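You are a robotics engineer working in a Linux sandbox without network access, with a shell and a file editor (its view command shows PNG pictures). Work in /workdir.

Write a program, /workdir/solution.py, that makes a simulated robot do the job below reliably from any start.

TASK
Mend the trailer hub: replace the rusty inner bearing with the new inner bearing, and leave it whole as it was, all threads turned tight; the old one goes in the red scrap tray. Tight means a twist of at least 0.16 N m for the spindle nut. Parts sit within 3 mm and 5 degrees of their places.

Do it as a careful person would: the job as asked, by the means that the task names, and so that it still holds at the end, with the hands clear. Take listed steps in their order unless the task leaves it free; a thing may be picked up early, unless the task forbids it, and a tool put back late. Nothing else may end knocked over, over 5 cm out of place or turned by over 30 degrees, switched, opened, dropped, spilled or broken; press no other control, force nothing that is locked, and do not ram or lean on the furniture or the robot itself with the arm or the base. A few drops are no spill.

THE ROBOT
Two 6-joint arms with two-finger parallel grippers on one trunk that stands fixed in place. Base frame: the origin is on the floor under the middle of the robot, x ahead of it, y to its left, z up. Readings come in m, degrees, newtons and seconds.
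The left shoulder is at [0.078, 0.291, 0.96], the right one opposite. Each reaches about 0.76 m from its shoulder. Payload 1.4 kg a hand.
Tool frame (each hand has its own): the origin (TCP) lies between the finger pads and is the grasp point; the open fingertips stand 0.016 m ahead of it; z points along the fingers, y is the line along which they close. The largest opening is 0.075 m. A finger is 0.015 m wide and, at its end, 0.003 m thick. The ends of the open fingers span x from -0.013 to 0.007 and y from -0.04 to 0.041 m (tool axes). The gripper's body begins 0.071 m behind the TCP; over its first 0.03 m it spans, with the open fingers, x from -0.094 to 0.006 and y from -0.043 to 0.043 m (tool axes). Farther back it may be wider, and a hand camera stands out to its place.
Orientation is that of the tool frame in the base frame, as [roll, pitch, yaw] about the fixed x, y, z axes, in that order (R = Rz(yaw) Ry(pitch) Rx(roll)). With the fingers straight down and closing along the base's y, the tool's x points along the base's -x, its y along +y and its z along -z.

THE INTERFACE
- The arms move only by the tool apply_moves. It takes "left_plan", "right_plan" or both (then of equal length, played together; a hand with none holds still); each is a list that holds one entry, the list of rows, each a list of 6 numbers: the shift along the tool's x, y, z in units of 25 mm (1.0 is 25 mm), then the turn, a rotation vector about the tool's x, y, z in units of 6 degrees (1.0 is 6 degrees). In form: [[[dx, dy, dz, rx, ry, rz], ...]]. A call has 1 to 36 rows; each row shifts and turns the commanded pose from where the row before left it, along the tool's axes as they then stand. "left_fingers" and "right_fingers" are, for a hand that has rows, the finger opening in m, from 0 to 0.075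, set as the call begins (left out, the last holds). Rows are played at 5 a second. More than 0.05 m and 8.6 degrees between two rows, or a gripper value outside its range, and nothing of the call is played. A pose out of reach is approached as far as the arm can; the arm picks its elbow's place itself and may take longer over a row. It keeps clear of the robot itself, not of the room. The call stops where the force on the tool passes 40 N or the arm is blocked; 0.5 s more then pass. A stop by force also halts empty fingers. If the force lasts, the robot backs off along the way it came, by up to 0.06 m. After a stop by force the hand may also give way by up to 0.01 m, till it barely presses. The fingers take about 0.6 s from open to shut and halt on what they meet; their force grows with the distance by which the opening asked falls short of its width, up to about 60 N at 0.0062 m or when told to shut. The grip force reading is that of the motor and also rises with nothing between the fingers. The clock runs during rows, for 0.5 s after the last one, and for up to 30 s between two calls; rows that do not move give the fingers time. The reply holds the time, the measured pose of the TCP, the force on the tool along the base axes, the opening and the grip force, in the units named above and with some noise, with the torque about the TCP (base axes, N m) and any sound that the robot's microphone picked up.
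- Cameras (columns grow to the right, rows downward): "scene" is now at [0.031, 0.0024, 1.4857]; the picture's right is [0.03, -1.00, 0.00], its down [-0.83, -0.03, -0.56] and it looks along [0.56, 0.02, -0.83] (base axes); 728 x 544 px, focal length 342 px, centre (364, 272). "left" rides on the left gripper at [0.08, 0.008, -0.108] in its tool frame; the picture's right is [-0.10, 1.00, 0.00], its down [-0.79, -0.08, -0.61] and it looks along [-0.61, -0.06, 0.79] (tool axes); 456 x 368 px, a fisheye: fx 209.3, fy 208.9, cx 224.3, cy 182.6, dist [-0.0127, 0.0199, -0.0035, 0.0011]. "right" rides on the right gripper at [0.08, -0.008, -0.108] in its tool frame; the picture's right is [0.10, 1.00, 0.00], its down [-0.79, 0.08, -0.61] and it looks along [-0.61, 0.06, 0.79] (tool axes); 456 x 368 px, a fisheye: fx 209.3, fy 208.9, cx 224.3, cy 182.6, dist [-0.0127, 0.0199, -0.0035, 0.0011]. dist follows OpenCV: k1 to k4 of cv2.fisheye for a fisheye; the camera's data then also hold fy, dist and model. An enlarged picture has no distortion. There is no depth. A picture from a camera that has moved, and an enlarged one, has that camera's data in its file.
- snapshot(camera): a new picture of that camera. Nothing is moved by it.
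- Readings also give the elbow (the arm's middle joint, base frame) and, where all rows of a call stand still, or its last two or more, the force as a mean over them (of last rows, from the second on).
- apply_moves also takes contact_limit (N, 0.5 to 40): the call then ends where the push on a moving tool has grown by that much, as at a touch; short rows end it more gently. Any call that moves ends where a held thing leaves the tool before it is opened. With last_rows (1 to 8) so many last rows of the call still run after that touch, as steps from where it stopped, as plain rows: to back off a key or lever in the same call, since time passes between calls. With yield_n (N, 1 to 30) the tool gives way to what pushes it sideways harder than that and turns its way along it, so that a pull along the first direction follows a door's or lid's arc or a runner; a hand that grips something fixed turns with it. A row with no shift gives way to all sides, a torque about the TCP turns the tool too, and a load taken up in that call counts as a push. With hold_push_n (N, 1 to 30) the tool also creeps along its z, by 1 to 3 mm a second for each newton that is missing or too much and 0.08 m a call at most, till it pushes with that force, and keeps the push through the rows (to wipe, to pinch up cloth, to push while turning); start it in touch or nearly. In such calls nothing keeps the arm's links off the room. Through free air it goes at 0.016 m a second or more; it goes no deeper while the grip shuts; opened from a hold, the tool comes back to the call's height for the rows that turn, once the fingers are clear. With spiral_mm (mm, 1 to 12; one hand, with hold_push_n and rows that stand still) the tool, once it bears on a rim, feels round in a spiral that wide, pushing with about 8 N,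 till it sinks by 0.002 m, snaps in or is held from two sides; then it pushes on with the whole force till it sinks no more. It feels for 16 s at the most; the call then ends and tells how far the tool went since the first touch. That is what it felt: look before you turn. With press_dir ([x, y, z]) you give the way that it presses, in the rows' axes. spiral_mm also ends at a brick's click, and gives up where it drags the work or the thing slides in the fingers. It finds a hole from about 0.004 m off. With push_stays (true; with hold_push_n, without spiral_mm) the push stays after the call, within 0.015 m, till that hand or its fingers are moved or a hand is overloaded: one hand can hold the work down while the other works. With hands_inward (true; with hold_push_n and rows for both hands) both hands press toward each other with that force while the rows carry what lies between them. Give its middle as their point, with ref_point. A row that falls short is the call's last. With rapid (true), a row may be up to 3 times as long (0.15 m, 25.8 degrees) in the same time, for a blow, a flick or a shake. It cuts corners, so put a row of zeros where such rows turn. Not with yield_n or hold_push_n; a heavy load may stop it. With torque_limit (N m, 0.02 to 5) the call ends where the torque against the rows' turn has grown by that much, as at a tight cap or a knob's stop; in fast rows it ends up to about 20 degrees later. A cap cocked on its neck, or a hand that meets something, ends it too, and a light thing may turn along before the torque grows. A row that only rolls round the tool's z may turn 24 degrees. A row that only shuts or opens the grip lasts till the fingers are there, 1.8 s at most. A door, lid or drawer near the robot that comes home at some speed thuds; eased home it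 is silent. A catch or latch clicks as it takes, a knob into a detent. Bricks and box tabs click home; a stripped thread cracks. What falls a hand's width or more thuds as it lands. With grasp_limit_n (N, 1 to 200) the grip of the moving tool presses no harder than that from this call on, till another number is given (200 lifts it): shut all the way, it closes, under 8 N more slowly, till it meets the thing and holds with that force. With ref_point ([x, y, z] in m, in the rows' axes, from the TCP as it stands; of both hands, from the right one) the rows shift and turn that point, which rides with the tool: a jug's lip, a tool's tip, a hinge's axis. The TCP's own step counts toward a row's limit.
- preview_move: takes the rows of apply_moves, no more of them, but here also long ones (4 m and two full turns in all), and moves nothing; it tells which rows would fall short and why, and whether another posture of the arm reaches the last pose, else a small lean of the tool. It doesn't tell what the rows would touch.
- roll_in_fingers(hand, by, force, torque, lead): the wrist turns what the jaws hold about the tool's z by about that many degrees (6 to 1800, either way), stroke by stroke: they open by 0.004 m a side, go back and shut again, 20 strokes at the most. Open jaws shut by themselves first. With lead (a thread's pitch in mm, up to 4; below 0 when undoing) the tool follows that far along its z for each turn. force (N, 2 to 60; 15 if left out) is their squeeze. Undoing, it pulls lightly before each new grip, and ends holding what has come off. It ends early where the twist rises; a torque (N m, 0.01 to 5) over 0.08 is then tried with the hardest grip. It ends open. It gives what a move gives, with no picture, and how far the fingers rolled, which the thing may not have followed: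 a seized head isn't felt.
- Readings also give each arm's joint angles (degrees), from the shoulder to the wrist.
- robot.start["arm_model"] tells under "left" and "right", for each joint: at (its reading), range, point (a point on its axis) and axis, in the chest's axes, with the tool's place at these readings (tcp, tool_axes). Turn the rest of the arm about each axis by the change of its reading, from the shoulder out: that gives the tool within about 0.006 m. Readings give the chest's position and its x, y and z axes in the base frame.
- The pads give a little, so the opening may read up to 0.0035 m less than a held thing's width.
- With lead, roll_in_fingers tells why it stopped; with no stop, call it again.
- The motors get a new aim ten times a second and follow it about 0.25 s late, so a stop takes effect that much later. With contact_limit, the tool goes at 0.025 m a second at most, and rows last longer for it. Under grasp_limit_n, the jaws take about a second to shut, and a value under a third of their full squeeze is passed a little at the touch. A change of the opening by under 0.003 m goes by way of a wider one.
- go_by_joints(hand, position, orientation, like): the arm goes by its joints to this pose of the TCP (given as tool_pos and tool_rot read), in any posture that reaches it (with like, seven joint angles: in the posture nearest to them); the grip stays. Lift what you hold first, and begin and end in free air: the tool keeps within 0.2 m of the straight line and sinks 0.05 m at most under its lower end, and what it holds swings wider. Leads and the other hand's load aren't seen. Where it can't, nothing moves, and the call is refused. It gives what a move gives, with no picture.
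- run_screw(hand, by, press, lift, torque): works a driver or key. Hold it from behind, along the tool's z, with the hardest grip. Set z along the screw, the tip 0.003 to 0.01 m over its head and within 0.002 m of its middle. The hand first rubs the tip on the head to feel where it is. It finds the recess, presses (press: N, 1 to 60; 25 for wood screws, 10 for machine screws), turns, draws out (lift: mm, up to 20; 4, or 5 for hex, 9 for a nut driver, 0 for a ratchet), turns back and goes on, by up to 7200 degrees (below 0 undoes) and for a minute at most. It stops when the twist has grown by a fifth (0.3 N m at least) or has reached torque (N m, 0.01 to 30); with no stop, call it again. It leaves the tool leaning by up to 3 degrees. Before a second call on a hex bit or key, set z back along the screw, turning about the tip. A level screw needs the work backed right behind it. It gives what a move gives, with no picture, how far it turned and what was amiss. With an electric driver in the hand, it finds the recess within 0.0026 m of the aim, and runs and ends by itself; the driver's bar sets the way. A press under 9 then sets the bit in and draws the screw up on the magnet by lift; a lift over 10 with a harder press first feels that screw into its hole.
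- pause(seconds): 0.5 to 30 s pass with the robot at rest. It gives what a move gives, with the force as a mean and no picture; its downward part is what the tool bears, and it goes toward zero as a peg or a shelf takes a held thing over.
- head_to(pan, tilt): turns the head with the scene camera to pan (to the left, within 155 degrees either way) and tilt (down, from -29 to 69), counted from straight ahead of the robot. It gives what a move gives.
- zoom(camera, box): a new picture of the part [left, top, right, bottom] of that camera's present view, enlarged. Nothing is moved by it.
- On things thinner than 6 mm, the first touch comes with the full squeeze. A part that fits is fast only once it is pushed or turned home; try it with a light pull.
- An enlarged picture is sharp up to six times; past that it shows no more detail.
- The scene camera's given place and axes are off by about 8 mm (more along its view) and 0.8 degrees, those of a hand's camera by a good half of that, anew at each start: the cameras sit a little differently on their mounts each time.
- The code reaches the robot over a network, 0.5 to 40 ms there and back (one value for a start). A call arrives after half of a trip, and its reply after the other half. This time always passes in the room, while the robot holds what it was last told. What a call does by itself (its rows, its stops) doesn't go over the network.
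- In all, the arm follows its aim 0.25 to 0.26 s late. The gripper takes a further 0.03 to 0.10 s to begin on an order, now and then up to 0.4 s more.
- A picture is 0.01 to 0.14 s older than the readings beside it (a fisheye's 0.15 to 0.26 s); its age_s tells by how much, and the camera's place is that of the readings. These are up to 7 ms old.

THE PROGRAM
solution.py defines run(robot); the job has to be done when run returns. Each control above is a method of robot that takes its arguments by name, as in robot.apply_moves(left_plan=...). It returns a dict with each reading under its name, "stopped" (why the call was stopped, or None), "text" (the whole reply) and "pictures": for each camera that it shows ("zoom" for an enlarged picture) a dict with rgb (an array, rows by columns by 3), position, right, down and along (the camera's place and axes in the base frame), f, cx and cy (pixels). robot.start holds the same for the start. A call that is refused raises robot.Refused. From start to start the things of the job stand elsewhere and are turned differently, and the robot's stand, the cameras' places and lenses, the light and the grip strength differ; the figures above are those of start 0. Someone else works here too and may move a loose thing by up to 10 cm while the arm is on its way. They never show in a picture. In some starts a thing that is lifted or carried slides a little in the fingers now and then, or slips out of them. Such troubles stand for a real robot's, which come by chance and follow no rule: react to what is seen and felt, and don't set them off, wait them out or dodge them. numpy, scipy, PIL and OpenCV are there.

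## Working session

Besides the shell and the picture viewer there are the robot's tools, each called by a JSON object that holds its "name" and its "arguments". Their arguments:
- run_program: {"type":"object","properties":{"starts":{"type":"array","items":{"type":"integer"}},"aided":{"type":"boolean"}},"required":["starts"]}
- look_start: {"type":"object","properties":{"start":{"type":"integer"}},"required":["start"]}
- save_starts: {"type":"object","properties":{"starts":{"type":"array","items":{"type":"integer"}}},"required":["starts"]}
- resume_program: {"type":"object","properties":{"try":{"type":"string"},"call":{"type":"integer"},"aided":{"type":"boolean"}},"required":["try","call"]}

Start 0 reads:
t: 0.0
left_tool_pos: [0.2936, 0.1603, 1.0264]
left_tool_rot: [180.0, 0.2, 179.9]
left_wrist_force: [-0.4, 0.5, 0.4]
left_wrist_torque: [-0.02, -0.03, 0.01]
left_width: 0.075
left_grasp_force: 0.1
left_joint angles: [26.7, 9.3, 0.0, 84.0, 86.7, 90.1, 26.7]
left_elbow: [0.1161, 0.2719, 1.2211]
right_tool_pos: [0.2506, -0.1096, 1.0266]
right_tool_rot: [-179.9, 0.1, -179.8]
right_wrist_force: [-1.3, 0.2, 0.3]
right_wrist_torque: [-0.01, 0.01, -0.02]
right_width: 0.075
right_grasp_force: 0.0
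right_joint angles: [39.1, 7.3, 0.0, 86.1, 86.5, 90.1, 38.9]
right_elbow: [0.102, -0.2661, 1.222]
chest position: [0.0, -0.0, 0.96]
chest axes: [[1.0, 0.0004, 0.0], [-0.0004, 1.0, 0.0], [0.0, 0.0, 1.0]]
head pan, tilt: [1.8, 56.0]
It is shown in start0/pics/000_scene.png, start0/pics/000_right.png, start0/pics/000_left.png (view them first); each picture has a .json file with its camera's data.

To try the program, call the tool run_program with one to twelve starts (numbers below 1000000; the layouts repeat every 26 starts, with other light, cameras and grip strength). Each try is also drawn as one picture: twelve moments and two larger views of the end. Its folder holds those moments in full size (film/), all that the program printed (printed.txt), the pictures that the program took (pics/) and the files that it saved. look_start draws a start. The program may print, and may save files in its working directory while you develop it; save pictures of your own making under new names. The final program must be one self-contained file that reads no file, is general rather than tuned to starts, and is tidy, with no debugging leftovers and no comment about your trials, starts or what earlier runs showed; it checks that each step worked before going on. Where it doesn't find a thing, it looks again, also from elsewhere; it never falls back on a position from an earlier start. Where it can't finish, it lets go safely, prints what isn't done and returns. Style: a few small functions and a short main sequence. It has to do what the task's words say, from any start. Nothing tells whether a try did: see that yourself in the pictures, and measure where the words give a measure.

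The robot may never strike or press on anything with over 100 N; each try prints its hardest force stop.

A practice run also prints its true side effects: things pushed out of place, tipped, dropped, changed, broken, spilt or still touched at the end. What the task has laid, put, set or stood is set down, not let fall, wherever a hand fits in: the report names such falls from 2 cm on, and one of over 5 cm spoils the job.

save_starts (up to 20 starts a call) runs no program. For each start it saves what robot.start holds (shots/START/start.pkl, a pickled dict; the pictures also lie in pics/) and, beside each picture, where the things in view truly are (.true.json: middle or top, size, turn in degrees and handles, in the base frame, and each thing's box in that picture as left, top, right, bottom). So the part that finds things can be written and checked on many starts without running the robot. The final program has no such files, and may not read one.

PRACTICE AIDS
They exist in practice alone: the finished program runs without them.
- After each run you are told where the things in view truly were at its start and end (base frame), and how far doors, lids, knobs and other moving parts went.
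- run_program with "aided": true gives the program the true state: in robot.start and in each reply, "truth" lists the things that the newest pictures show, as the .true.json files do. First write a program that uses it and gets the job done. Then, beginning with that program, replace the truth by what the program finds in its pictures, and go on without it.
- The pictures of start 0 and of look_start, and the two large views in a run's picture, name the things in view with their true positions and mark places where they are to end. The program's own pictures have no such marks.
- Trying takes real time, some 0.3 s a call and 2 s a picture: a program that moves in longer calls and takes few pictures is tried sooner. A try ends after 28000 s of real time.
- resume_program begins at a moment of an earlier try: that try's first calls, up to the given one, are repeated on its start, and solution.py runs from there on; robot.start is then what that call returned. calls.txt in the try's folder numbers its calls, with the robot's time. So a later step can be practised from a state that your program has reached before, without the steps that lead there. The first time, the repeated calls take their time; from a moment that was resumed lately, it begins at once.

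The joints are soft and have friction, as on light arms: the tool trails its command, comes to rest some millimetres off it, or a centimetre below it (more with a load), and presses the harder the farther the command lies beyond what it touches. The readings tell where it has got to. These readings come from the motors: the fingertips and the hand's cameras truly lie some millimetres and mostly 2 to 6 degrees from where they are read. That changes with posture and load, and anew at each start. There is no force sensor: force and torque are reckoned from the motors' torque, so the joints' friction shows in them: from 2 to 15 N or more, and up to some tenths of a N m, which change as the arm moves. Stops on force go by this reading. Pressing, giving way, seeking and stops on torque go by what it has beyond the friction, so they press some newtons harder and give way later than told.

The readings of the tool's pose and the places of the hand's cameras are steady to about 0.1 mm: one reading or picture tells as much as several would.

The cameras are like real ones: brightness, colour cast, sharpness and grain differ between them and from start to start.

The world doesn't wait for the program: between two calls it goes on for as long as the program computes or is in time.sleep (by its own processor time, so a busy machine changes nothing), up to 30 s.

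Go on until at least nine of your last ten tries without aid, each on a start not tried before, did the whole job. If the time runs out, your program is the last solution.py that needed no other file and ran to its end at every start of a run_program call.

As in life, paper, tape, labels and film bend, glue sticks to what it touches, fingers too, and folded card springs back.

```bash
cd /workdir; ls -laR . | head -50; cat start0/pics/*.json; nproc; free -g; python3 -c "import cv2, numpy, scipy; print(cv2.__version__, numpy.__version__, scipy.__version__)"
```

```text
.:
total 16
drwxr-xr-x  4 agent agent 4096 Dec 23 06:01 .
drwxr-xr-x 22 root  root  4096 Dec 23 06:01 ..
drwxr-xr-x  2 agent agent 4096 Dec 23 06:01 pics
drwxr-xr-x  3 agent agent 4096 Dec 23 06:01 start0

./pics:
total 8
drwxr-xr-x 2 agent agent 4096 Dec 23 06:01 .
drwxr-xr-x 4 agent agent 4096 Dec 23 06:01 ..

./start0:
total 12
drwxr-xr-x 3 agent agent 4096 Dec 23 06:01 .
drwxr-xr-x 4 agent agent 4096 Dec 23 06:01 ..
drwxr-xr-x 2 agent agent 4096 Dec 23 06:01 pics

./start0/pics:
total 1012
drwxr-xr-x 2 agent agent   4096 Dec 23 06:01 .
drwxr-xr-x 3 agent agent   4096 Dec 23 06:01 ..
-rw-r--r-- 1 agent agent    276 Jan  1  1970 000_left.json
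-rw-r--r-- 1 agent agent 211931 Jan  1  1970 000_left.png
-rw-r--r-- 1 agent agent    275 Jan  1  1970 000_right.json
-rw-r--r-- 1 agent agent 259136 Jan  1  1970 000_right.png
-rw-r--r-- 1 agent agent    197 Jan  1  1970 000_scene.json
-rw-r--r-- 1 agent agent 540083 Jan  1  1970 000_scene.png
{"position": [0.2136, 0.1684, 1.1343], "right": [0.0988, 0.9952, 0.0013], "down": [0.7856, -0.0787, 0.6137], "along": [0.6107, -0.0595, -0.7896], "f": 209.3, "cx": 224.3, "cy": 182.6, "fy": 208.9, "dist": [-0.0127, 0.0199, -0.0035, 0.0011], "model": "fisheye", "age_s": 0.242}{"position": [0.1699, -0.1178, 1.1332], "right": [-0.1008, 0.9949, -0.0005], "down": [0.7862, 0.08, 0.6128], "along": [0.6098, 0.0614, -0.7902], "f": 209.3, "cx": 224.3, "cy": 182.6, "fy": 208.9, "dist": [-0.0127, 0.0199, -0.0035, 0.0011], "model": "fisheye", "age_s": 0.232}{"position": [0.031, 0.0024, 1.4857], "right": [0.0325, -0.9995, 0.0], "down": [-0.8282, -0.0269, -0.5597], "along": [0.5594, 0.0182, -0.8287], "f": 342.5, "cx": 364.0, "cy": 272.0, "age_s": 0.031}2
               total        used        free      shared  buff/cache   available
Mem:               3           0           3           0           0           3
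Swap:              0           0           0
4.12.0 2.3.5 1.16.1
```

View /workdir/start0/pics/000_scene.png

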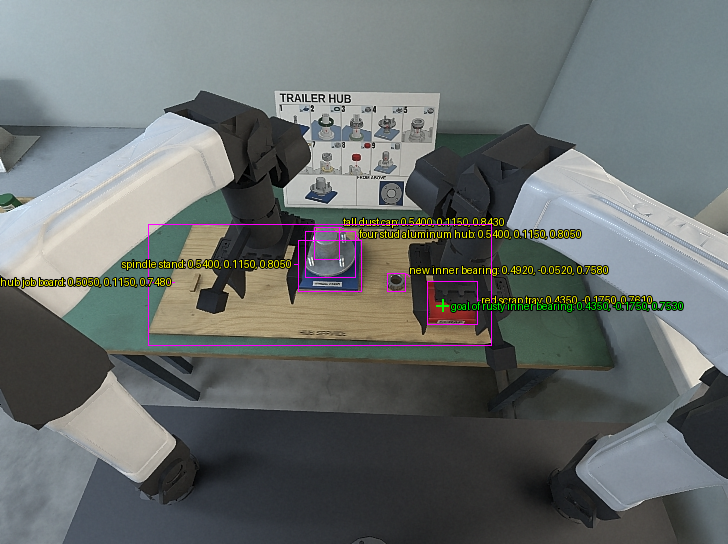

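View /workdir/start0/pics/000_right.png

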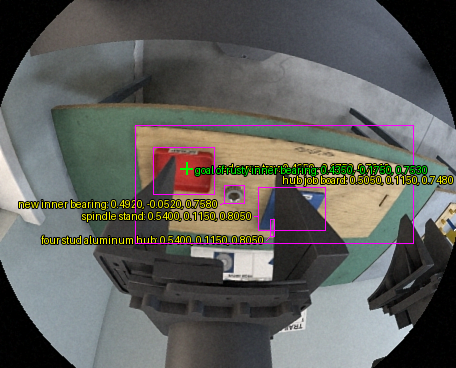

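View /workdir/start0/pics/000_left.png

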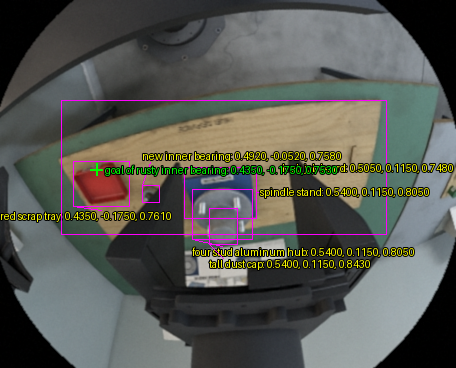

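```bash
cd /workdir; cat > solution.py <<'EOF'
import numpy as np, json
from PIL import Image
def run(robot):
    s = robot.start
    for k,v in s.items():
        if k!='pictures': print(k, ':', v)
    print([m for m in dir(robot) if not m.startswith('_')])
    for name,box in [('poster',[265,85,445,215]),('p1',[272,100,362,160]),('p2',[350,100,440,160]),('p3',[272,140,362,210]),('p4',[350,140,440,210]),('hub',[280,215,400,305]),('left',[150,230,270,320])]:
        r = robot.zoom(camera='scene', box=box)
        p = r['pictures']['zoom']
        print(name, {k:(v if k!='rgb' else v.shape) for k,v in p.items()})
        print(r['text'])
EOF
```

```text
(no output)
```

{"name": "run_program", "arguments": {"starts": [0], "aided": true}}

```text
start 0: the program ran to its end; ended at 0 s after 7 calls; force stops 0; side effects: none; picture: runs/001_start0/film.png
truly, at the start (base frame, m): new inner bearing middle [0.492, -0.052, 0.758], turned 95.0 degrees; four stud aluminum hub middle [0.54, 0.115, 0.805], turned -90.0 degrees; tall dust cap middle [0.54, 0.115, 0.843], turned -90.0 degrees; scrap top [0.435, -0.175, 0.753], turned -90.0 degrees; red scrap tray middle [0.435, -0.175, 0.761], turned -90.0 degrees; hub job board middle [0.505, 0.115, 0.748], turned -90.0 degrees; spindle stand middle [0.54, 0.115, 0.805], turned -90.0 degrees
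truly, at the end (base frame, m): new inner bearing middle [0.492, -0.052, 0.758], turned 95.0 degrees; four stud aluminum hub middle [0.54, 0.115, 0.805], turned -90.0 degrees; tall dust cap middle [0.54, 0.115, 0.843], turned -90.0 degrees; scrap top [0.435, -0.175, 0.753], turned -90.0 degrees; red scrap tray middle [0.435, -0.175, 0.761], turned -90.0 degrees; hub job board middle [0.505, 0.115, 0.748], turned -90.0 degrees; spindle stand middle [0.54, 0.115, 0.805], turned -90.0 degrees
0.6308, 0.776, 0.0], [0.0, 0.0, 0.0], [-0.6308, 0.776, 0.0], [-0.6308, 0.776, 0.0], [-0.776, -0.6308, -0.0004], [0.0015, -0.0013, -1.0]], 'slides': [False, False, False, False, False, False, False], 'tcp': [0.2506, -0.1099, 0.0665], 'tool_axes': [[-1.0, -0.0035, -0.0015], [-0.0035, 1.0, -0.0013], [0.0015, -0.0013, -1.0]]}}
['Refused', 'start']
poster {'position': array([0.031 , 0.0024, 1.4857]), 'right': array([ 0.0321, -0.9995,  0.    ]), 'down': array([-0.8283, -0.0266, -0.5597]), 'along': array([ 0.5594,  0.018 , -0.8287]), 'f': 1385.0, 'cx': 400.4, 'cy': 765.4, 'age_s': 0.025, 'rgb': (544, 728, 3)}
4.04 times; it has an f, cx and cy of its own
p1 {'position': array([0.031 , 0.0024, 1.4857]), 'right': array([ 0.0321, -0.9995,  0.    ]), 'down': array([-0.8283, -0.0266, -0.5597]), 'along': array([ 0.5594,  0.018 , -0.8287]), 'f': 2770.1, 'cx': 744.2, 'cy': 1420.6, 'age_s': 0.031, 'rgb': (544, 728, 3)}
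8.09 times; it has an f, cx and cy of its own
p2 {'position': array([0.031 , 0.0024, 1.4857]), 'right': array([ 0.032 , -0.9995,  0.    ]), 'down': array([-0.8283, -0.0265, -0.5597]), 'along': array([ 0.5594,  0.0179, -0.8287]), 'f': 2770.1, 'cx': 113.2, 'cy': 1420.6, 'age_s': 0.048, 'rgb': (544, 728, 3)}
8.09 times; it has an f, cx and cy of its own
p3 {'position': array([0.031 , 0.0024, 1.4857]), 'right': array([ 0.032 , -0.9995,  0.    ]), 'down': array([-0.8283, -0.0266, -0.5597]), 'along': array([ 0.5594,  0.0179, -0.8287]), 'f': 2661.4, 'cx': 729.3, 'cy': 1025.8, 'age_s': 0.022, 'rgb': (544, 728, 3)}
7.77 times; it has an f, cx and cy of its own
p4 {'position': array([0.031 , 0.0024, 1.4857]), 'right': array([ 0.032 , -0.9995,  0.    ]), 'down': array([-0.8283, -0.0266, -0.5597]), 'along': array([ 0.5594,  0.0179, -0.8287]), 'f': 2661.4, 'cx': 123.1, 'cy': 1025.8, 'age_s': 0.029, 'rgb': (544, 728, 3)}
7.77 times; it has an f, cx and cy of its own
hub {'position': array([0.031 , 0.0024, 1.4857]), 'right': array([ 0.032 , -0.9995,  0.    ]), 'down': array([-0.8283, -0.0266, -0.5597]), 'along': array([ 0.5594,  0.0179, -0.8287]), 'f': 2070.0, 'cx': 509.1, 'cy': 344.5, 'age_s': 0.036, 'rgb': (544, 728, 3)}
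6.04 times; it has an f, cx and cy of its own
left {'position': array([0.031 , 0.0024, 1.4857]), 'right': array([ 0.032 , -0.9995,  0.    ]), 'down': array([-0.8283, -0.0266, -0.5597]), 'along': array([ 0.5594,  0.0179, -0.8287]), 'f': 2070.0, 'cx': 1294.8, 'cy': 253.9, 'age_s': 0.019, 'rgb': (544, 728, 3)}
6.04 times; it has an f, cx and cy of its own
```

{"name": "save_starts", "arguments": {"starts": [0,1,2,3,4,5,6,7,8,9,10,11,12]}}

```text
shots/0: start.pkl, pics/000_scene.true.json, pics/000_right.true.json, pics/000_left.true.json
shots/1: start.pkl, pics/000_scene.true.json, pics/000_right.true.json, pics/000_left.true.json
shots/2: start.pkl, pics/000_scene.true.json, pics/000_right.true.json, pics/000_left.true.json
shots/3: start.pkl, pics/000_scene.true.json, pics/000_right.true.json, pics/000_left.true.json
shots/4: start.pkl, pics/000_scene.true.json, pics/000_right.true.json, pics/000_left.true.json
shots/5: start.pkl, pics/000_scene.true.json, pics/000_right.true.json, pics/000_left.true.json
shots/6: start.pkl, pics/000_scene.true.json, pics/000_right.true.json, pics/000_left.true.json
shots/7: start.pkl, pics/000_scene.true.json, pics/000_right.true.json, pics/000_left.true.json
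shots/8: start.pkl, pics/000_scene.true.json, pics/000_right.true.json, pics/000_left.true.json
shots/9: start.pkl, pics/000_scene.true.json, pics/000_right.true.json, pics/000_left.true.json
shots/10: start.pkl, pics/000_scene.true.json, pics/000_right.true.json, pics/000_left.true.json
shots/11: start.pkl, pics/000_scene.true.json, pics/000_right.true.json, pics/000_left.true.json
shots/12: start.pkl, pics/000_scene.true.json, pics/000_right.true.json, pics/000_left.true.json
```

```bash
cd /workdir; ls -R runs/001_start0; head -c 6000 runs/001_start0/printed.txt; cat runs/001_start0/calls.txt; cat shots/0/pics/000_scene.true.json
```

```text
runs/001_start0:
calls.txt
film
film.png
pics
printed.txt
solution.py

runs/001_start0/film:
00_0s.png
01_0s.png
02_0s.png
03_0s.png
04_0s.png
05_0s.png
06_0s.png
07_0s.png
08_0s.png
09_0s.png
10_0s.png
11_0s.png

runs/001_start0/pics:
000_left.json
000_left.png
000_right.json
000_right.png
000_scene.json
000_scene.png
001_zoom.json
001_zoom.png
002_zoom.json
002_zoom.png
003_zoom.json
003_zoom.png
004_zoom.json
004_zoom.png
005_zoom.json
005_zoom.png
006_zoom.json
006_zoom.png
007_zoom.json
007_zoom.png
stopped : None
text : t: 0.0
left_tool_pos: [0.2936, 0.1603, 1.0264]
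left_tool_rot: [180.0, 0.2, 179.9]
left_wrist_force: [-0.4, 0.5, 0.4]
left_wrist_torque: [-0.02, -0.03, 0.01]
left_width: 0.075
left_grasp_force: 0.1
left_joint angles: [26.7, 9.3, 0.0, 84.0, 86.7, 90.1, 26.7]
left_elbow: [0.1161, 0.2719, 1.2211]
right_tool_pos: [0.2506, -0.1096, 1.0266]
right_tool_rot: [-179.9, 0.1, -179.8]
right_wrist_force: [-1.3, 0.2, 0.3]
right_wrist_torque: [-0.01, 0.01, -0.02]
right_width: 0.075
right_grasp_force: 0.0
right_joint angles: [39.1, 7.3, 0.0, 86.1, 86.5, 90.1, 38.9]
right_elbow: [0.102, -0.2661, 1.222]
chest position: [0.0, -0.0, 0.96]
chest axes: [[1.0, 0.0004, 0.0], [-0.0004, 1.0, 0.0], [0.0, 0.0, 1.0]]
head pan, tilt: [1.8, 56.0]
t : 0.0
left_tool_pos : [0.2936, 0.1603, 1.0264]
left_tool_rot : [180.0, 0.2, 179.9]
left_wrist_force : [-0.4, 0.5, 0.4]
left_wrist_torque : [-0.02, -0.03, 0.01]
left_width : 0.075
left_grasp_force : 0.1
left_joint angles : [26.7, 9.3, 0.0, 84.0, 86.7, 90.1, 26.7]
left_elbow : [0.1161, 0.2719, 1.2211]
right_tool_pos : [0.2506, -0.1096, 1.0266]
right_tool_rot : [-179.9, 0.1, -179.8]
right_wrist_force : [-1.3, 0.2, 0.3]
right_wrist_torque : [-0.01, 0.01, -0.02]
right_width : 0.075
right_grasp_force : 0.0
right_joint angles : [39.1, 7.3, 0.0, 86.1, 86.5, 90.1, 38.9]
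right_elbow : [0.102, -0.2661, 1.222]
chest position : [0.0, -0.0, 0.96]
chest axes : [[1.0, 0.0004, 0.0], [-0.0004, 1.0, 0.0], [0.0, 0.0, 1.0]]
head pan, tilt : [1.8, 56.0]
truth : [{'name': 'new inner bearing', 'centre': [0.492, -0.052, 0.758], 'size': [0.045, 0.045, 0.018], 'yaw': 95.0, 'tilt': 0, 'foot_top_z': [0.749, 0.767]}, {'name': 'four stud aluminum hub', 'centre': [0.54, 0.115, 0.805], 'size': [0.132, 0.132, 0.066], 'yaw': -90.0, 'tilt': 0, 'foot_top_z': [0.772, 0.838]}, {'name': 'tall dust cap', 'centre': [0.54, 0.115, 0.843], 'size': [0.055, 0.055, 0.054], 'yaw': -90.0, 'tilt': 0, 'foot_top_z': [0.816, 0.87]}, {'name': 'scrap', 'top': [0.435, -0.175, 0.753], 'size': [0.124, 0.094], 'yaw': -90.0}, {'name': 'red scrap tray', 'centre': [0.435, -0.175, 0.761], 'size': [0.13, 0.1, 0.025], 'yaw': -90.0, 'tilt': 0, 'foot_top_z': [0.749, 0.774]}, {'name': 'hub job board', 'centre': [0.505, 0.115, 0.748], 'size': [0.8, 0.33, 0.017], 'yaw': -90.0, 'tilt': 0, 'foot_top_z': [0.74, 0.757]}, {'name': 'spindle stand', 'centre': [0.54, 0.115, 0.805], 'size': [0.15, 0.15, 0.112], 'yaw': -90.0, 'tilt': 0, 'foot_top_z': [0.749, 0.861]}]
arm_model : {'left': {'at': [26.75, 9.25, 0.0, 83.96, 86.66, 90.09, 26.68], 'range': [[-148.0, 173.0], [-88.0, 118.0], [0.0, 0.0], [2.0, 175.0], [-88.0, 88.0], [2.0, 178.0], [-118.0, 118.0]], 'point': [[0.06, 0.3, -0.0409], [0.0778, 0.291, 0.0], [0.0778, 0.291, 0.0], [0.1157, 0.2719, 0.2606], [0.3372, 0.1603, 0.3068], [0.3726, 0.1424, 0.2329], [0.3374, 0.1602, 0.1975]], 'axis': [[0.0, 0.0, -1.0], [0.4501, 0.893, 0.0], [0.0, 0.0, 0.0], [0.4501, 0.893, 0.0], [0.4501, 0.893, 0.0], [0.893, -0.4501, 0.0023], [-0.0028, -0.0003, 1.0]], 'slides': [False, False, False, False, False, False, False], 'tcp': [0.2938, 0.1603, 0.0663], 'tool_axes': [[-1.0, 0.0013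, -0.0028], [0.0013, 1.0, 0.0003], [0.0028, 0.0003, -1.0]]}, 'right': {'at': [39.11, 7.34, 0.0, 86.15, 86.49, 90.11, 38.91], 'range': [[-148.0, 173.0], [-88.0, 118.0], [0.0, 0.0], [2.0, 175.0], [-88.0, 88.0], [2.0, 178.0], [-118.0, 118.0]], 'point': [[0.06, -0.3, -0.0409], [0.0755, -0.2874, 0.0], [0.0755, -0.2874, 0.0], [0.1017, -0.2661, 0.2618], [0.2943, -0.1095, 0.3068], [0.325, -0.0846, 0.2328], [0.2944, -0.1096, 0.1975]], 'axis': [[0.0, 0.0, 1.0], [-0.6308, 0.776, 0.0], [0.0, 0.0, 0.0], [-0.6308, 0.776, 0.0], [-0.6308, 0.776, 0.0], [-0.776, -0.6308, -0.0004], [0.0015, -0.0013, -1.0]], 'slides': [False, False, False, False, False, False, False], 'tcp': [0.2506, -0.1099, 0.0665], 'tool_axes': [[-1.0, -0.0035, -0.0015], [-0.0035, 1.0, -0.0013], [0.0015, -0.0013, -1.0]]}}
['Refused', 'start']
poster {'position': array([0.031 , 0.0024, 1.4857]), 'right': array([ 0.0321, -0.9995,  0.    ]), 'down': array([-0.8283, -0.0266, -0.5597]), 'along': array([ 0.5594,  0.018 , -0.8287]), 'f': 1385.0, 'cx': 400.4, 'cy': 765.4, 'age_s': 0.025, 'rgb': (544, 728, 3)}
4.04 times; it has an f, cx and cy of its own
p1 {'position': array([0.031 , 0.0024, 1.4857]), 'right': array([ 0.0321, -0.9995,  0.    ]), 'down': array([-0.8283, -0.0266, -0.5597]), 'along': array([ 0.5594,  0.018 , -0.8287]), 'f': 2770.1, 'cx': 744.2, 'cy': 1420.6, 'age_s': 0.031, 'rgb': (544, 728, 3)}
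8.09 times; it has an f, cx and cy of its own
p2 {'position': array([0.031 , 0.0024, 1.4857]), 'right': array([ 0.032 , -0.9995,  0.    ]), 'down': array([-0.8283, -0.0265, -0.5597]), 'along': array([ 0.5594,  0.0179, -0.8287]), 'f': 2770.1, 'cx': 113.2, 'cy': 1420.6, 'age_s': 0.048, 'rgb': (544, 728, 3)}
8.09 times; it has an f, cx and cy of its own
p3 {'position': array([0.031 , 0.0024, 1.4857]), 'right': array([ 0.032 , -0.9995,  0.    ]), 'down': array([-0.8283, -0.0266, -0.5597]), 'along': array([ 0.5594,  0.0179, -0.8287]), 'f': 2661.4, 'cx': 729.3, 'cy': 1025.8, 'age_s': 0.022, 'rgb': (544, 728, 3)}
7.77 times; it has an f, cx and cy of its own
p4 {'position': array([0.031 , 0.0024, 1.4857]), 'right': array([ 0.032 , -0.9995,  0.    ]), 'down': array([-0.8283, -0.0266, -0.5597]), 'along': array([ 0.5594,  0.0179, -0.8287]), 'f': 2661.4, 'cx': 123.1, 'cy': 1025.8, 'age_s': 0.029, 'rgb': (544, 728, 3)}
7.77 times; it has an f, cx and cy of its own
hub {'position': array([0.031 , 0.0024, 1.4857]), 'right': array([ 0.032 , -0.9995,  0.    ]), 'down': array([-0.8283, -0.0266, -0.5597]), 'along': array([ 0.5594,  0.0179, -0.8287]), 'f': 2070.0, 'cx': 509.1, 'cy': 344.5, 'age_s': 0.036, 'rgb': (544, 728, 3)}
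6.04 times; it has an f, cx and cy of its own
left {'position': array([0.031 , 0.0024, 1.4857]), 'right': array([ 0.032 , -0.9995,  0.    ]), 'down': array([-0.8283, -0.0266, -0.5597]), 'along': array([ 0.5594,  0.0179, -0.8287]), 'f': 2070.0, 'cx': 1294.8, 'cy': 253.9, 'age_1 0.1 s zoom
2 0.1 s zoom
3 0.1 s zoom
4 0.2 s zoom
5 0.2 s zoom
6 0.3 s zoom
7 0.3 s zoom
{"time_s": 0.0, "things": [{"name": "new inner bearing", "centre": [0.492, -0.052, 0.758], "size": [0.045, 0.045, 0.018], "yaw": 95.0, "tilt": 0, "foot_top_z": [0.749, 0.767], "box": [387, 273, 405, 291]}, {"name": "four stud aluminum hub", "centre": [0.54, 0.115, 0.805], "size": [0.132, 0.132, 0.066], "yaw": -90.0, "tilt": 0, "foot_top_z": [0.772, 0.838], "box": [305, 231, 355, 277]}, {"name": "tall dust cap", "centre": [0.54, 0.115, 0.843], "size": [0.055, 0.055, 0.054], "yaw": -90.0, "tilt": 0, "foot_top_z": [0.816, 0.87], "box": [314, 227, 339, 259]}, {"name": "scrap", "top": [0.435, -0.175, 0.753], "size": [0.124, 0.094], "yaw": -90.0}, {"name": "red scrap tray", "centre": [0.435, -0.175, 0.761], "size": [0.13, 0.1, 0.025], "yaw": -90.0, "tilt": 0, "foot_top_z": [0.749, 0.774], "box": [427, 281, 477, 324]}, {"name": "hub job board", "centre": [0.505, 0.115, 0.748], "size": [0.8, 0.33, 0.017], "yaw": -90.0, "tilt": 0, "foot_top_z": [0.74, 0.757], "box": [148, 224, 491, 345]}, {"name": "spindle stand", "centre": [0.54, 0.115, 0.805], "size": [0.15, 0.15, 0.112], "yaw": -90.0, "tilt": 0, "foot_top_z": [0.749, 0.861], "box": [298, 240, 361, 291]}]}
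```

View /workdir/runs/001_start0/pics/001_zoom.png

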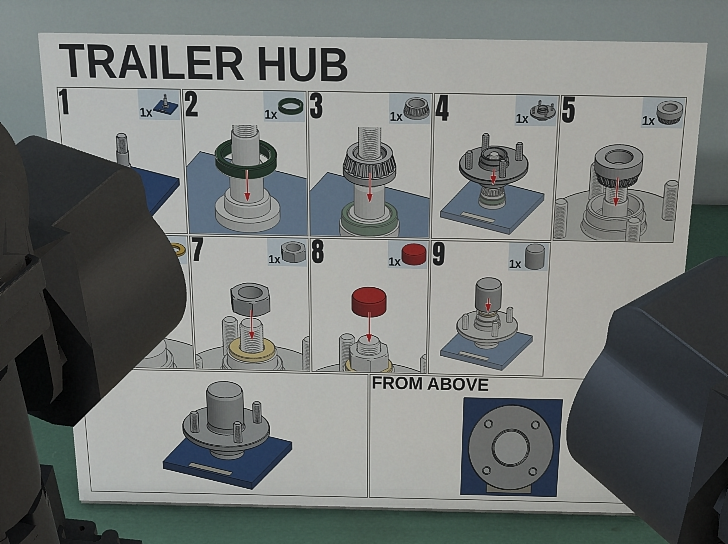

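View /workdir/runs/001_start0/pics/002_zoom.png

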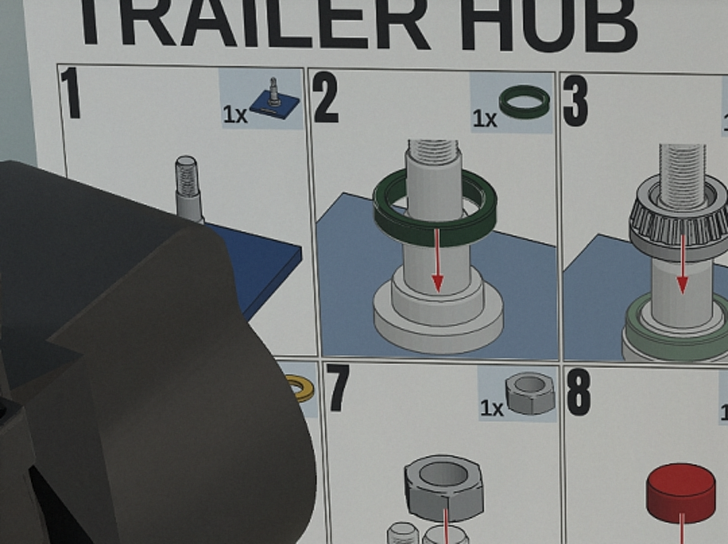

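View /workdir/runs/001_start0/pics/003_zoom.png

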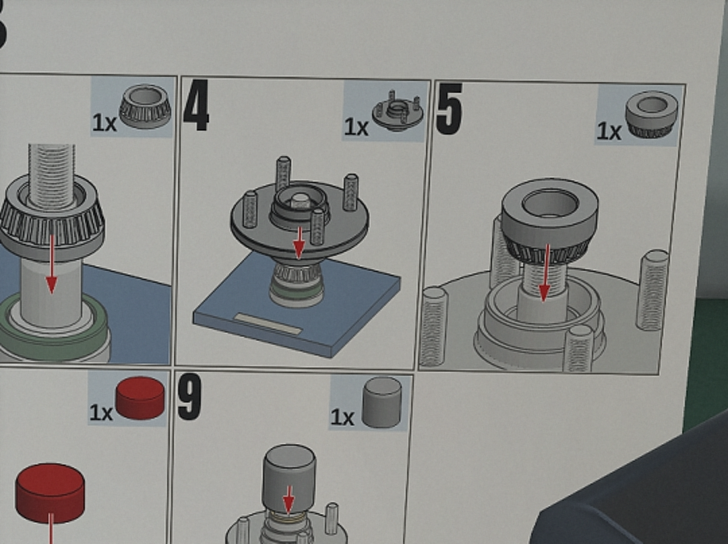

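View /workdir/runs/001_start0/pics/004_zoom.png

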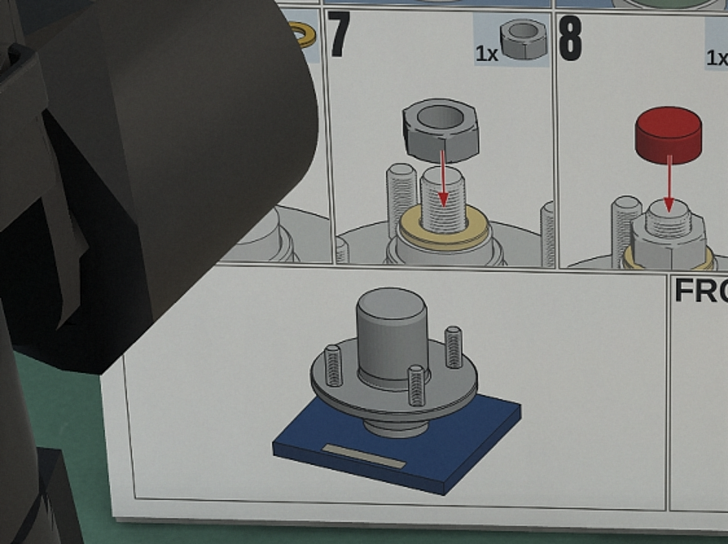

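View /workdir/runs/001_start0/pics/006_zoom.png

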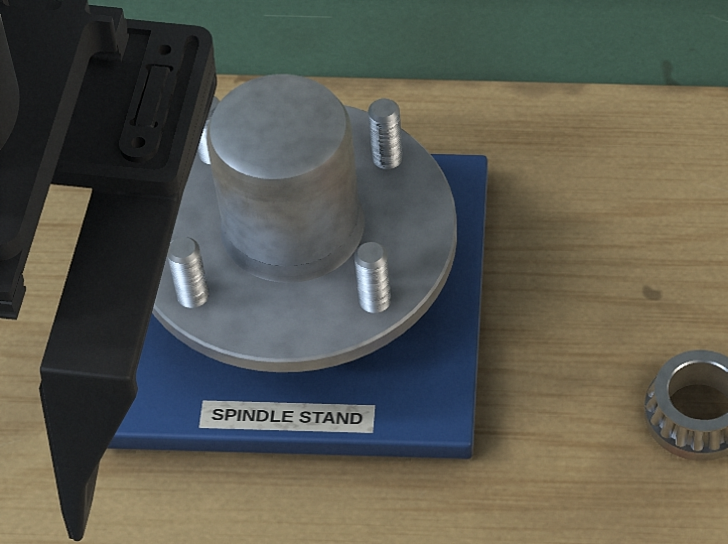

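View /workdir/runs/001_start0/pics/007_zoom.png

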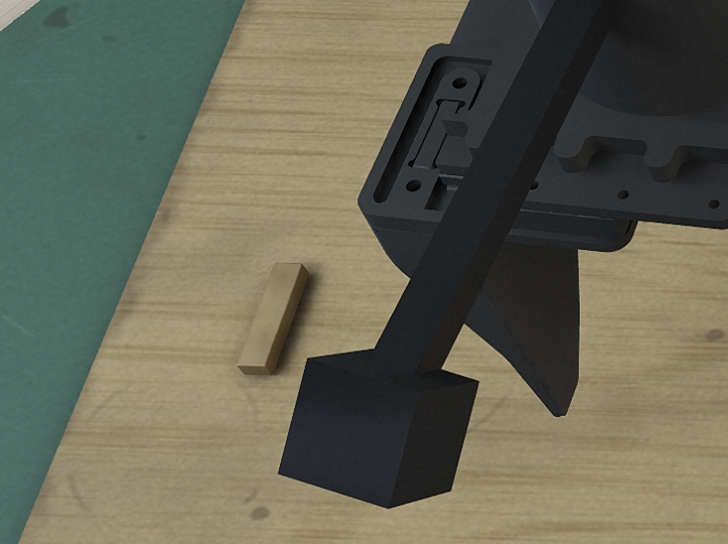

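View /workdir/runs/001_start0/film.png

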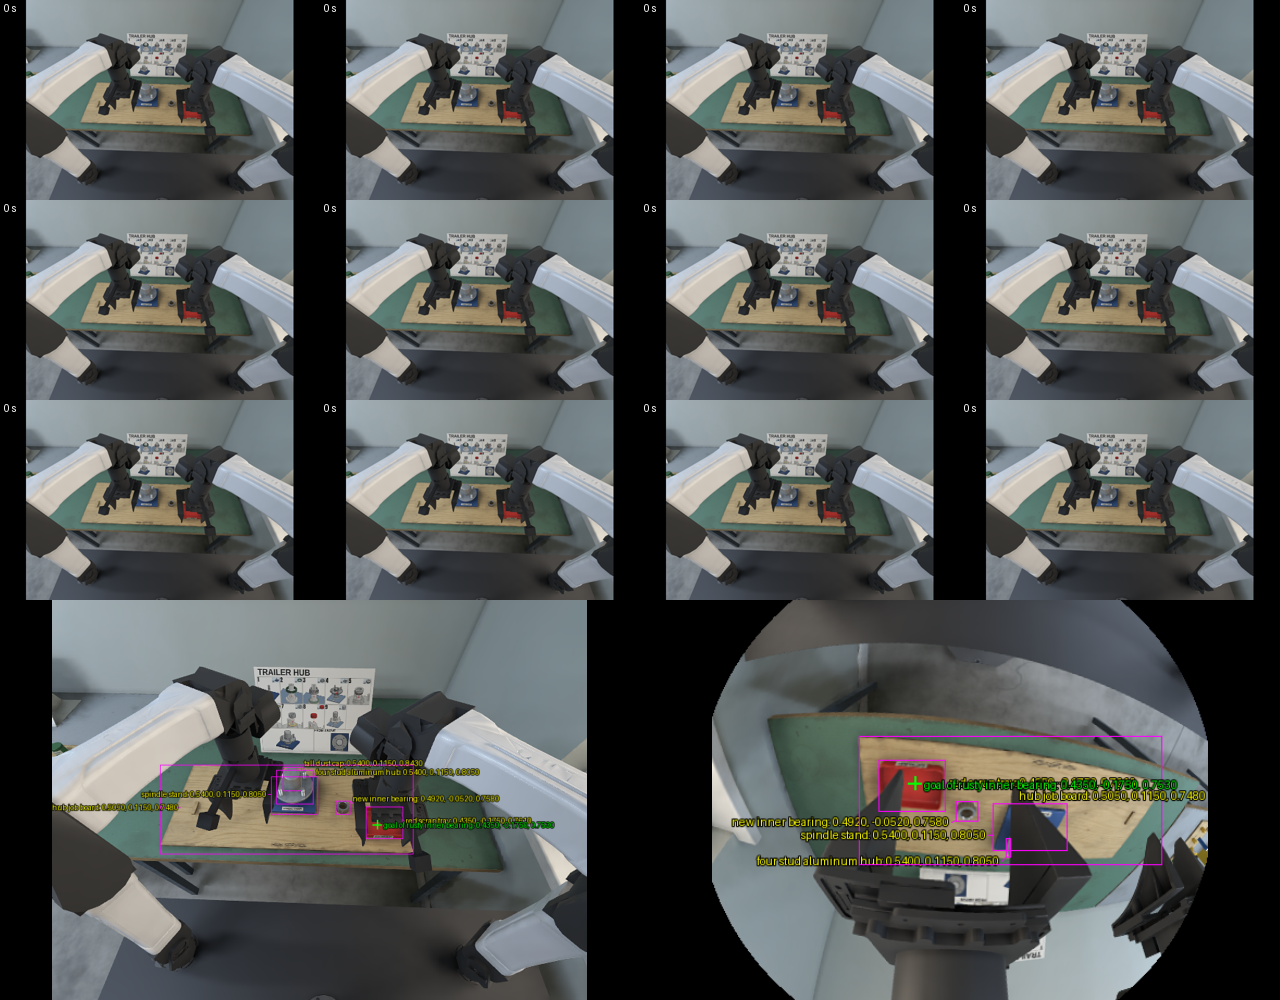

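```bash
cd /workdir; cat > /tmp/t.py <<'EOF'
import json,glob,pickle
from PIL import Image
for i in range(13):
    t=json.load(open(f'shots/{i}/pics/000_scene.true.json'))
    s=pickle.load(open(f'shots/{i}/start.pkl','rb'))
    print(i, s['left_tool_pos'], s['right_tool_pos'], s['head pan, tilt'], s['chest position'], s['pictures']['scene']['f'])
    for x in t['things']:
        print('    ',x['name'],x.get('centre',x.get('top')),x['size'],x['yaw'],x.get('foot_top_z'))
W=Image.new('RGB',(728*3,544*2))
for k in range(6):
    W.paste(Image.open(f'shots/{k+1}/pics/000_scene.png'),(728*(k%3),544*(k//3)))
W.save('/tmp/a.png')
for k in range(6):
    W.paste(Image.open(f'shots/{k+7}/pics/000_scene.png'),(728*(k%3),544*(k//3)))
W.save('/tmp/b.png')
EOF
python3 /tmp/t.py
```

```text
0 [0.2936, 0.1603, 1.0264] [0.2506, -0.1096, 1.0266] [1.8, 56.0] [0.0, -0.0, 0.96] 342.5
     new inner bearing [0.492, -0.052, 0.758] [0.045, 0.045, 0.018] 95.0 [0.749, 0.767]
     four stud aluminum hub [0.54, 0.115, 0.805] [0.132, 0.132, 0.066] -90.0 [0.772, 0.838]
     tall dust cap [0.54, 0.115, 0.843] [0.055, 0.055, 0.054] -90.0 [0.816, 0.87]
     scrap [0.435, -0.175, 0.753] [0.124, 0.094] -90.0 None
     red scrap tray [0.435, -0.175, 0.761] [0.13, 0.1, 0.025] -90.0 [0.749, 0.774]
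     hub job board [0.505, 0.115, 0.748] [0.8, 0.33, 0.017] -90.0 [0.74, 0.757]
     spindle stand [0.54, 0.115, 0.805] [0.15, 0.15, 0.112] -90.0 [0.749, 0.861]
1 [0.2786, 0.1836, 1.0268] [0.2558, -0.0967, 1.0264] [6.6, 58.9] [0.0002, 0.0001, 0.9601] 332.4
     new inner bearing [0.558, -0.084, 0.758] [0.045, 0.045, 0.018] 45.0 [0.749, 0.767]
     four stud aluminum hub [0.49, 0.115, 0.805] [0.132, 0.132, 0.066] -90.0 [0.772, 0.838]
     tall dust cap [0.49, 0.115, 0.843] [0.055, 0.055, 0.054] -90.0 [0.816, 0.87]
     scrap [0.407, -0.088, 0.753] [0.124, 0.094] 77.0 None
     red scrap tray [0.407, -0.088, 0.761] [0.13, 0.1, 0.025] 77.0 [0.749, 0.774]
     hub job board [0.455, 0.115, 0.748] [0.8, 0.33, 0.017] -90.0 [0.74, 0.757]
     spindle stand [0.49, 0.115, 0.805] [0.15, 0.15, 0.112] -90.0 [0.749, 0.861]
2 [0.2943, 0.1566, 1.0268] [0.2617, -0.0798, 1.0265] [-12.2, 62.0] [-0.0, -0.0, 0.9599] 294.5
     new inner bearing [0.512, -0.042, 0.758] [0.045, 0.045, 0.018] -12.0 [0.749, 0.767]
     four stud aluminum hub [0.44, 0.115, 0.805] [0.132, 0.132, 0.066] -90.0 [0.772, 0.838]
     tall dust cap [0.44, 0.115, 0.843] [0.055, 0.055, 0.054] -90.0 [0.816, 0.87]
     scrap [0.335, -0.175, 0.753] [0.124, 0.094] -90.0 None
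     red scrap tray [0.335, -0.175, 0.761] [0.13, 0.1, 0.025] -90.0 [0.749, 0.774]
     spindle stand [0.44, 0.115, 0.805] [0.15, 0.15, 0.112] -90.0 [0.749, 0.861]
     hub job board [0.405, 0.115, 0.748] [0.8, 0.33, 0.017] -90.0 [0.74, 0.757]
3 [0.3088, 0.2456, 1.0263] [0.4007, -0.3003, 0.8844] [-11.7, 66.1] [0.0001, 0.0002, 0.9601] 283.7
     new inner bearing [0.456, 0.008, 0.758] [0.045, 0.045, 0.018] -29.0 [0.749, 0.767]
     four stud aluminum hub [0.54, 0.165, 0.805] [0.132, 0.132, 0.066] -90.0 [0.772, 0.838]
     tall dust cap [0.54, 0.165, 0.843] [0.055, 0.055, 0.054] -90.0 [0.816, 0.87]
     scrap [0.435, -0.125, 0.753] [0.124, 0.094] -90.0 None
     red scrap tray [0.435, -0.125, 0.761] [0.13, 0.1, 0.025] -90.0 [0.749, 0.774]
     hub job board [0.505, 0.165, 0.748] [0.8, 0.33, 0.017] -90.0 [0.74, 0.757]
     spindle stand [0.54, 0.165, 0.805] [0.15, 0.15, 0.112] -90.0 [0.749, 0.861]
4 [0.3, 0.148, 1.0265] [0.2547, -0.0997, 1.0266] [-0.8, 58.8] [0.0, 0.0001, 0.9598] 291.8
     new inner bearing [0.552, -0.045, 0.758] [0.045, 0.045, 0.018] -136.0 [0.749, 0.767]
     four stud aluminum hub [0.49, 0.115, 0.805] [0.132, 0.132, 0.066] -90.0 [0.772, 0.838]
     tall dust cap [0.49, 0.115, 0.843] [0.055, 0.055, 0.054] -90.0 [0.816, 0.87]
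     scrap [0.405, -0.112, 0.753] [0.124, 0.094] 132.0 None
     red scrap tray [0.405, -0.112, 0.761] [0.13, 0.1, 0.025] 132.0 [0.749, 0.774]
     hub job board [0.455, 0.115, 0.748] [0.8, 0.33, 0.017] -90.0 [0.74, 0.757]
     spindle stand [0.49, 0.115, 0.805] [0.15, 0.15, 0.112] -90.0 [0.749, 0.861]
5 [0.3094, 0.2446, 1.0267] [0.2641, -0.0702, 1.0254] [22.8, 56.5] [-0.0, -0.0, 0.9599] 330.4
     new inner bearing [0.429, 0.031, 0.758] [0.045, 0.045, 0.018] 49.0 [0.749, 0.767]
     four stud aluminum hub [0.54, 0.165, 0.805] [0.132, 0.132, 0.066] -90.0 [0.772, 0.838]
     tall dust cap [0.54, 0.165, 0.843] [0.055, 0.055, 0.054] -90.0 [0.816, 0.87]
     scrap [0.566, -0.048, 0.753] [0.124, 0.094] 178.0 None
     hub job board [0.505, 0.165, 0.748] [0.8, 0.33, 0.017] -90.0 [0.74, 0.757]
     spindle stand [0.54, 0.165, 0.805] [0.15, 0.15, 0.112] -90.0 [0.749, 0.861]
     red scrap tray [0.566, -0.048, 0.761] [0.13, 0.1, 0.025] 178.0 [0.749, 0.774]
6 [0.2825, 0.1785, 1.0263] [0.2595, -0.0887, 1.0267] [-6.0, 56.7] [0.0001, -0.0001, 0.96] 311.8
     new inner bearing [0.496, -0.043, 0.758] [0.045, 0.045, 0.018] 50.0 [0.749, 0.767]
     four stud aluminum hub [0.54, 0.115, 0.805] [0.132, 0.132, 0.066] -90.0 [0.772, 0.838]
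     tall dust cap [0.54, 0.115, 0.843] [0.055, 0.055, 0.054] -90.0 [0.816, 0.87]
     scrap [0.435, -0.175, 0.753] [0.124, 0.094] -90.0 None
     red scrap tray [0.435, -0.175, 0.761] [0.13, 0.1, 0.025] -90.0 [0.749, 0.774]
     hub job board [0.505, 0.115, 0.748] [0.8, 0.33, 0.017] -90.0 [0.74, 0.757]
     spindle stand [0.54, 0.115, 0.805] [0.15, 0.15, 0.112] -90.0 [0.749, 0.861]
7 [0.3143, 0.2396, 1.0263] [0.2628, -0.0761, 1.0258] [2.4, 55.9] [0.0, 0.0, 0.9601] 281.0
     new inner bearing [0.607, 0.044, 0.758] [0.045, 0.045, 0.018] 90.0 [0.749, 0.767]
     four stud aluminum hub [0.54, 0.165, 0.805] [0.132, 0.132, 0.066] -90.0 [0.772, 0.838]
     tall dust cap [0.54, 0.165, 0.843] [0.055, 0.055, 0.054] -90.0 [0.816, 0.87]
     scrap [0.435, -0.125, 0.753] [0.124, 0.094] -90.0 None
     red scrap tray [0.435, -0.125, 0.761] [0.13, 0.1, 0.025] -90.0 [0.749, 0.774]
     hub job board [0.505, 0.165, 0.748] [0.8, 0.33, 0.017] -90.0 [0.74, 0.757]
     spindle stand [0.54, 0.165, 0.805] [0.15, 0.15, 0.112] -90.0 [0.749, 0.861]
8 [0.2719, 0.1934, 1.0266] [0.3993, -0.3005, 0.8844] [9.3, 59.8] [-0.0, 0.0001, 0.9601] 325.6
     new inner bearing [0.501, 0.012, 0.758] [0.045, 0.045, 0.018] 78.0 [0.749, 0.767]
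     four stud aluminum hub [0.49, 0.165, 0.805] [0.132, 0.132, 0.066] -90.0 [0.772, 0.838]
     tall dust cap [0.49, 0.165, 0.843] [0.055, 0.055, 0.054] -90.0 [0.816, 0.87]
     scrap [0.376, -0.013, 0.753] [0.124, 0.094] -165.0 None
     red scrap tray [0.376, -0.013, 0.761] [0.13, 0.1, 0.025] -165.0 [0.749, 0.774]
     hub job board [0.455, 0.165, 0.748] [0.8, 0.33, 0.017] -90.0 [0.74, 0.757]
     spindle stand [0.49, 0.165, 0.805] [0.15, 0.15, 0.112] -90.0 [0.749, 0.861]
9 [0.2856, 0.1745, 1.0263] [0.2618, -0.081, 1.0266] [-11.5, 57.2] [-0.0002, 0.0, 0.96] 293.4
     new inner bearing [0.552, -0.034, 0.758] [0.045, 0.045, 0.018] 123.0 [0.749, 0.767]
     four stud aluminum hub [0.49, 0.115, 0.805] [0.132, 0.132, 0.066] -90.0 [0.772, 0.838]
     tall dust cap [0.49, 0.115, 0.843] [0.055, 0.055, 0.054] -90.0 [0.816, 0.87]
     scrap [0.385, -0.175, 0.753] [0.124, 0.094] -90.0 None
     red scrap tray [0.385, -0.175, 0.761] [0.13, 0.1, 0.025] -90.0 [0.749, 0.774]
     hub job board [0.455, 0.115, 0.748] [0.8, 0.33, 0.017] -90.0 [0.74, 0.757]
     spindle stand [0.49, 0.115, 0.805] [0.15, 0.15, 0.112] -90.0 [0.749, 0.861]
10 [0.2785, 0.1849, 1.0265] [0.3979, -0.3001, 0.8849] [-1.2, 58.8] [0.0002, 0.0002, 0.96] 291.0
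     new inner bearing [0.487, -0.089, 0.758] [0.045, 0.045, 0.018] -177.0 [0.749, 0.767]
     four stud aluminum hub [0.49, 0.165, 0.805] [0.132, 0.132, 0.066] -90.0 [0.772, 0.838]
     tall dust cap [0.49, 0.165, 0.843] [0.055, 0.055, 0.054] -90.0 [0.816, 0.87]
     scrap [0.385, -0.125, 0.753] [0.124, 0.094] -90.0 None
     red scrap tray [0.385, -0.125, 0.761] [0.13, 0.1, 0.025] -90.0 [0.749, 0.774]
     hub job board [0.455, 0.165, 0.748] [0.8, 0.33, 0.017] -90.0 [0.74, 0.757]
     spindle stand [0.49, 0.165, 0.805] [0.15, 0.15, 0.112] -90.0 [0.749, 0.861]
11 [0.2282, 0.4941, 1.0276] [0.3991, -0.2996, 0.8844] [15.8, 61.0] [0.0, -0.0001, 0.96] 371.3
     new inner bearing [0.579, -0.043, 0.758] [0.045, 0.045, 0.018] -5.0 [0.749, 0.767]
     four stud aluminum hub [0.54, 0.165, 0.805] [0.132, 0.132, 0.066] -90.0 [0.772, 0.838]
     tall dust cap [0.54, 0.165, 0.843] [0.055, 0.055, 0.054] -90.0 [0.816, 0.87]
     scrap [0.435, -0.125, 0.753] [0.124, 0.094] -90.0 None
     red scrap tray [0.435, -0.125, 0.761] [0.13, 0.1, 0.025] -90.0 [0.749, 0.774]
12 [0.3187, 0.2344, 1.0266] [0.2592, -0.0867, 1.0265] [9.9, 57.5] [-0.0001, 0.0001, 0.9599] 350.7
     new inner bearing [0.511, 0.049, 0.758] [0.045, 0.045, 0.018] -101.0 [0.749, 0.767]
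     four stud aluminum hub [0.54, 0.165, 0.805] [0.132, 0.132, 0.066] -90.0 [0.772, 0.838]
     tall dust cap [0.54, 0.165, 0.843] [0.055, 0.055, 0.054] -90.0 [0.816, 0.87]
     scrap [0.435, -0.125, 0.753] [0.124, 0.094] -90.0 None
     red scrap tray [0.435, -0.125, 0.761] [0.13, 0.1, 0.025] -90.0 [0.749, 0.774]
     hub job board [0.505, 0.165, 0.748] [0.8, 0.33, 0.017] -90.0 [0.74, 0.757]
     spindle stand [0.54, 0.165, 0.805] [0.15, 0.15, 0.112] -90.0 [0.749, 0.861]
```

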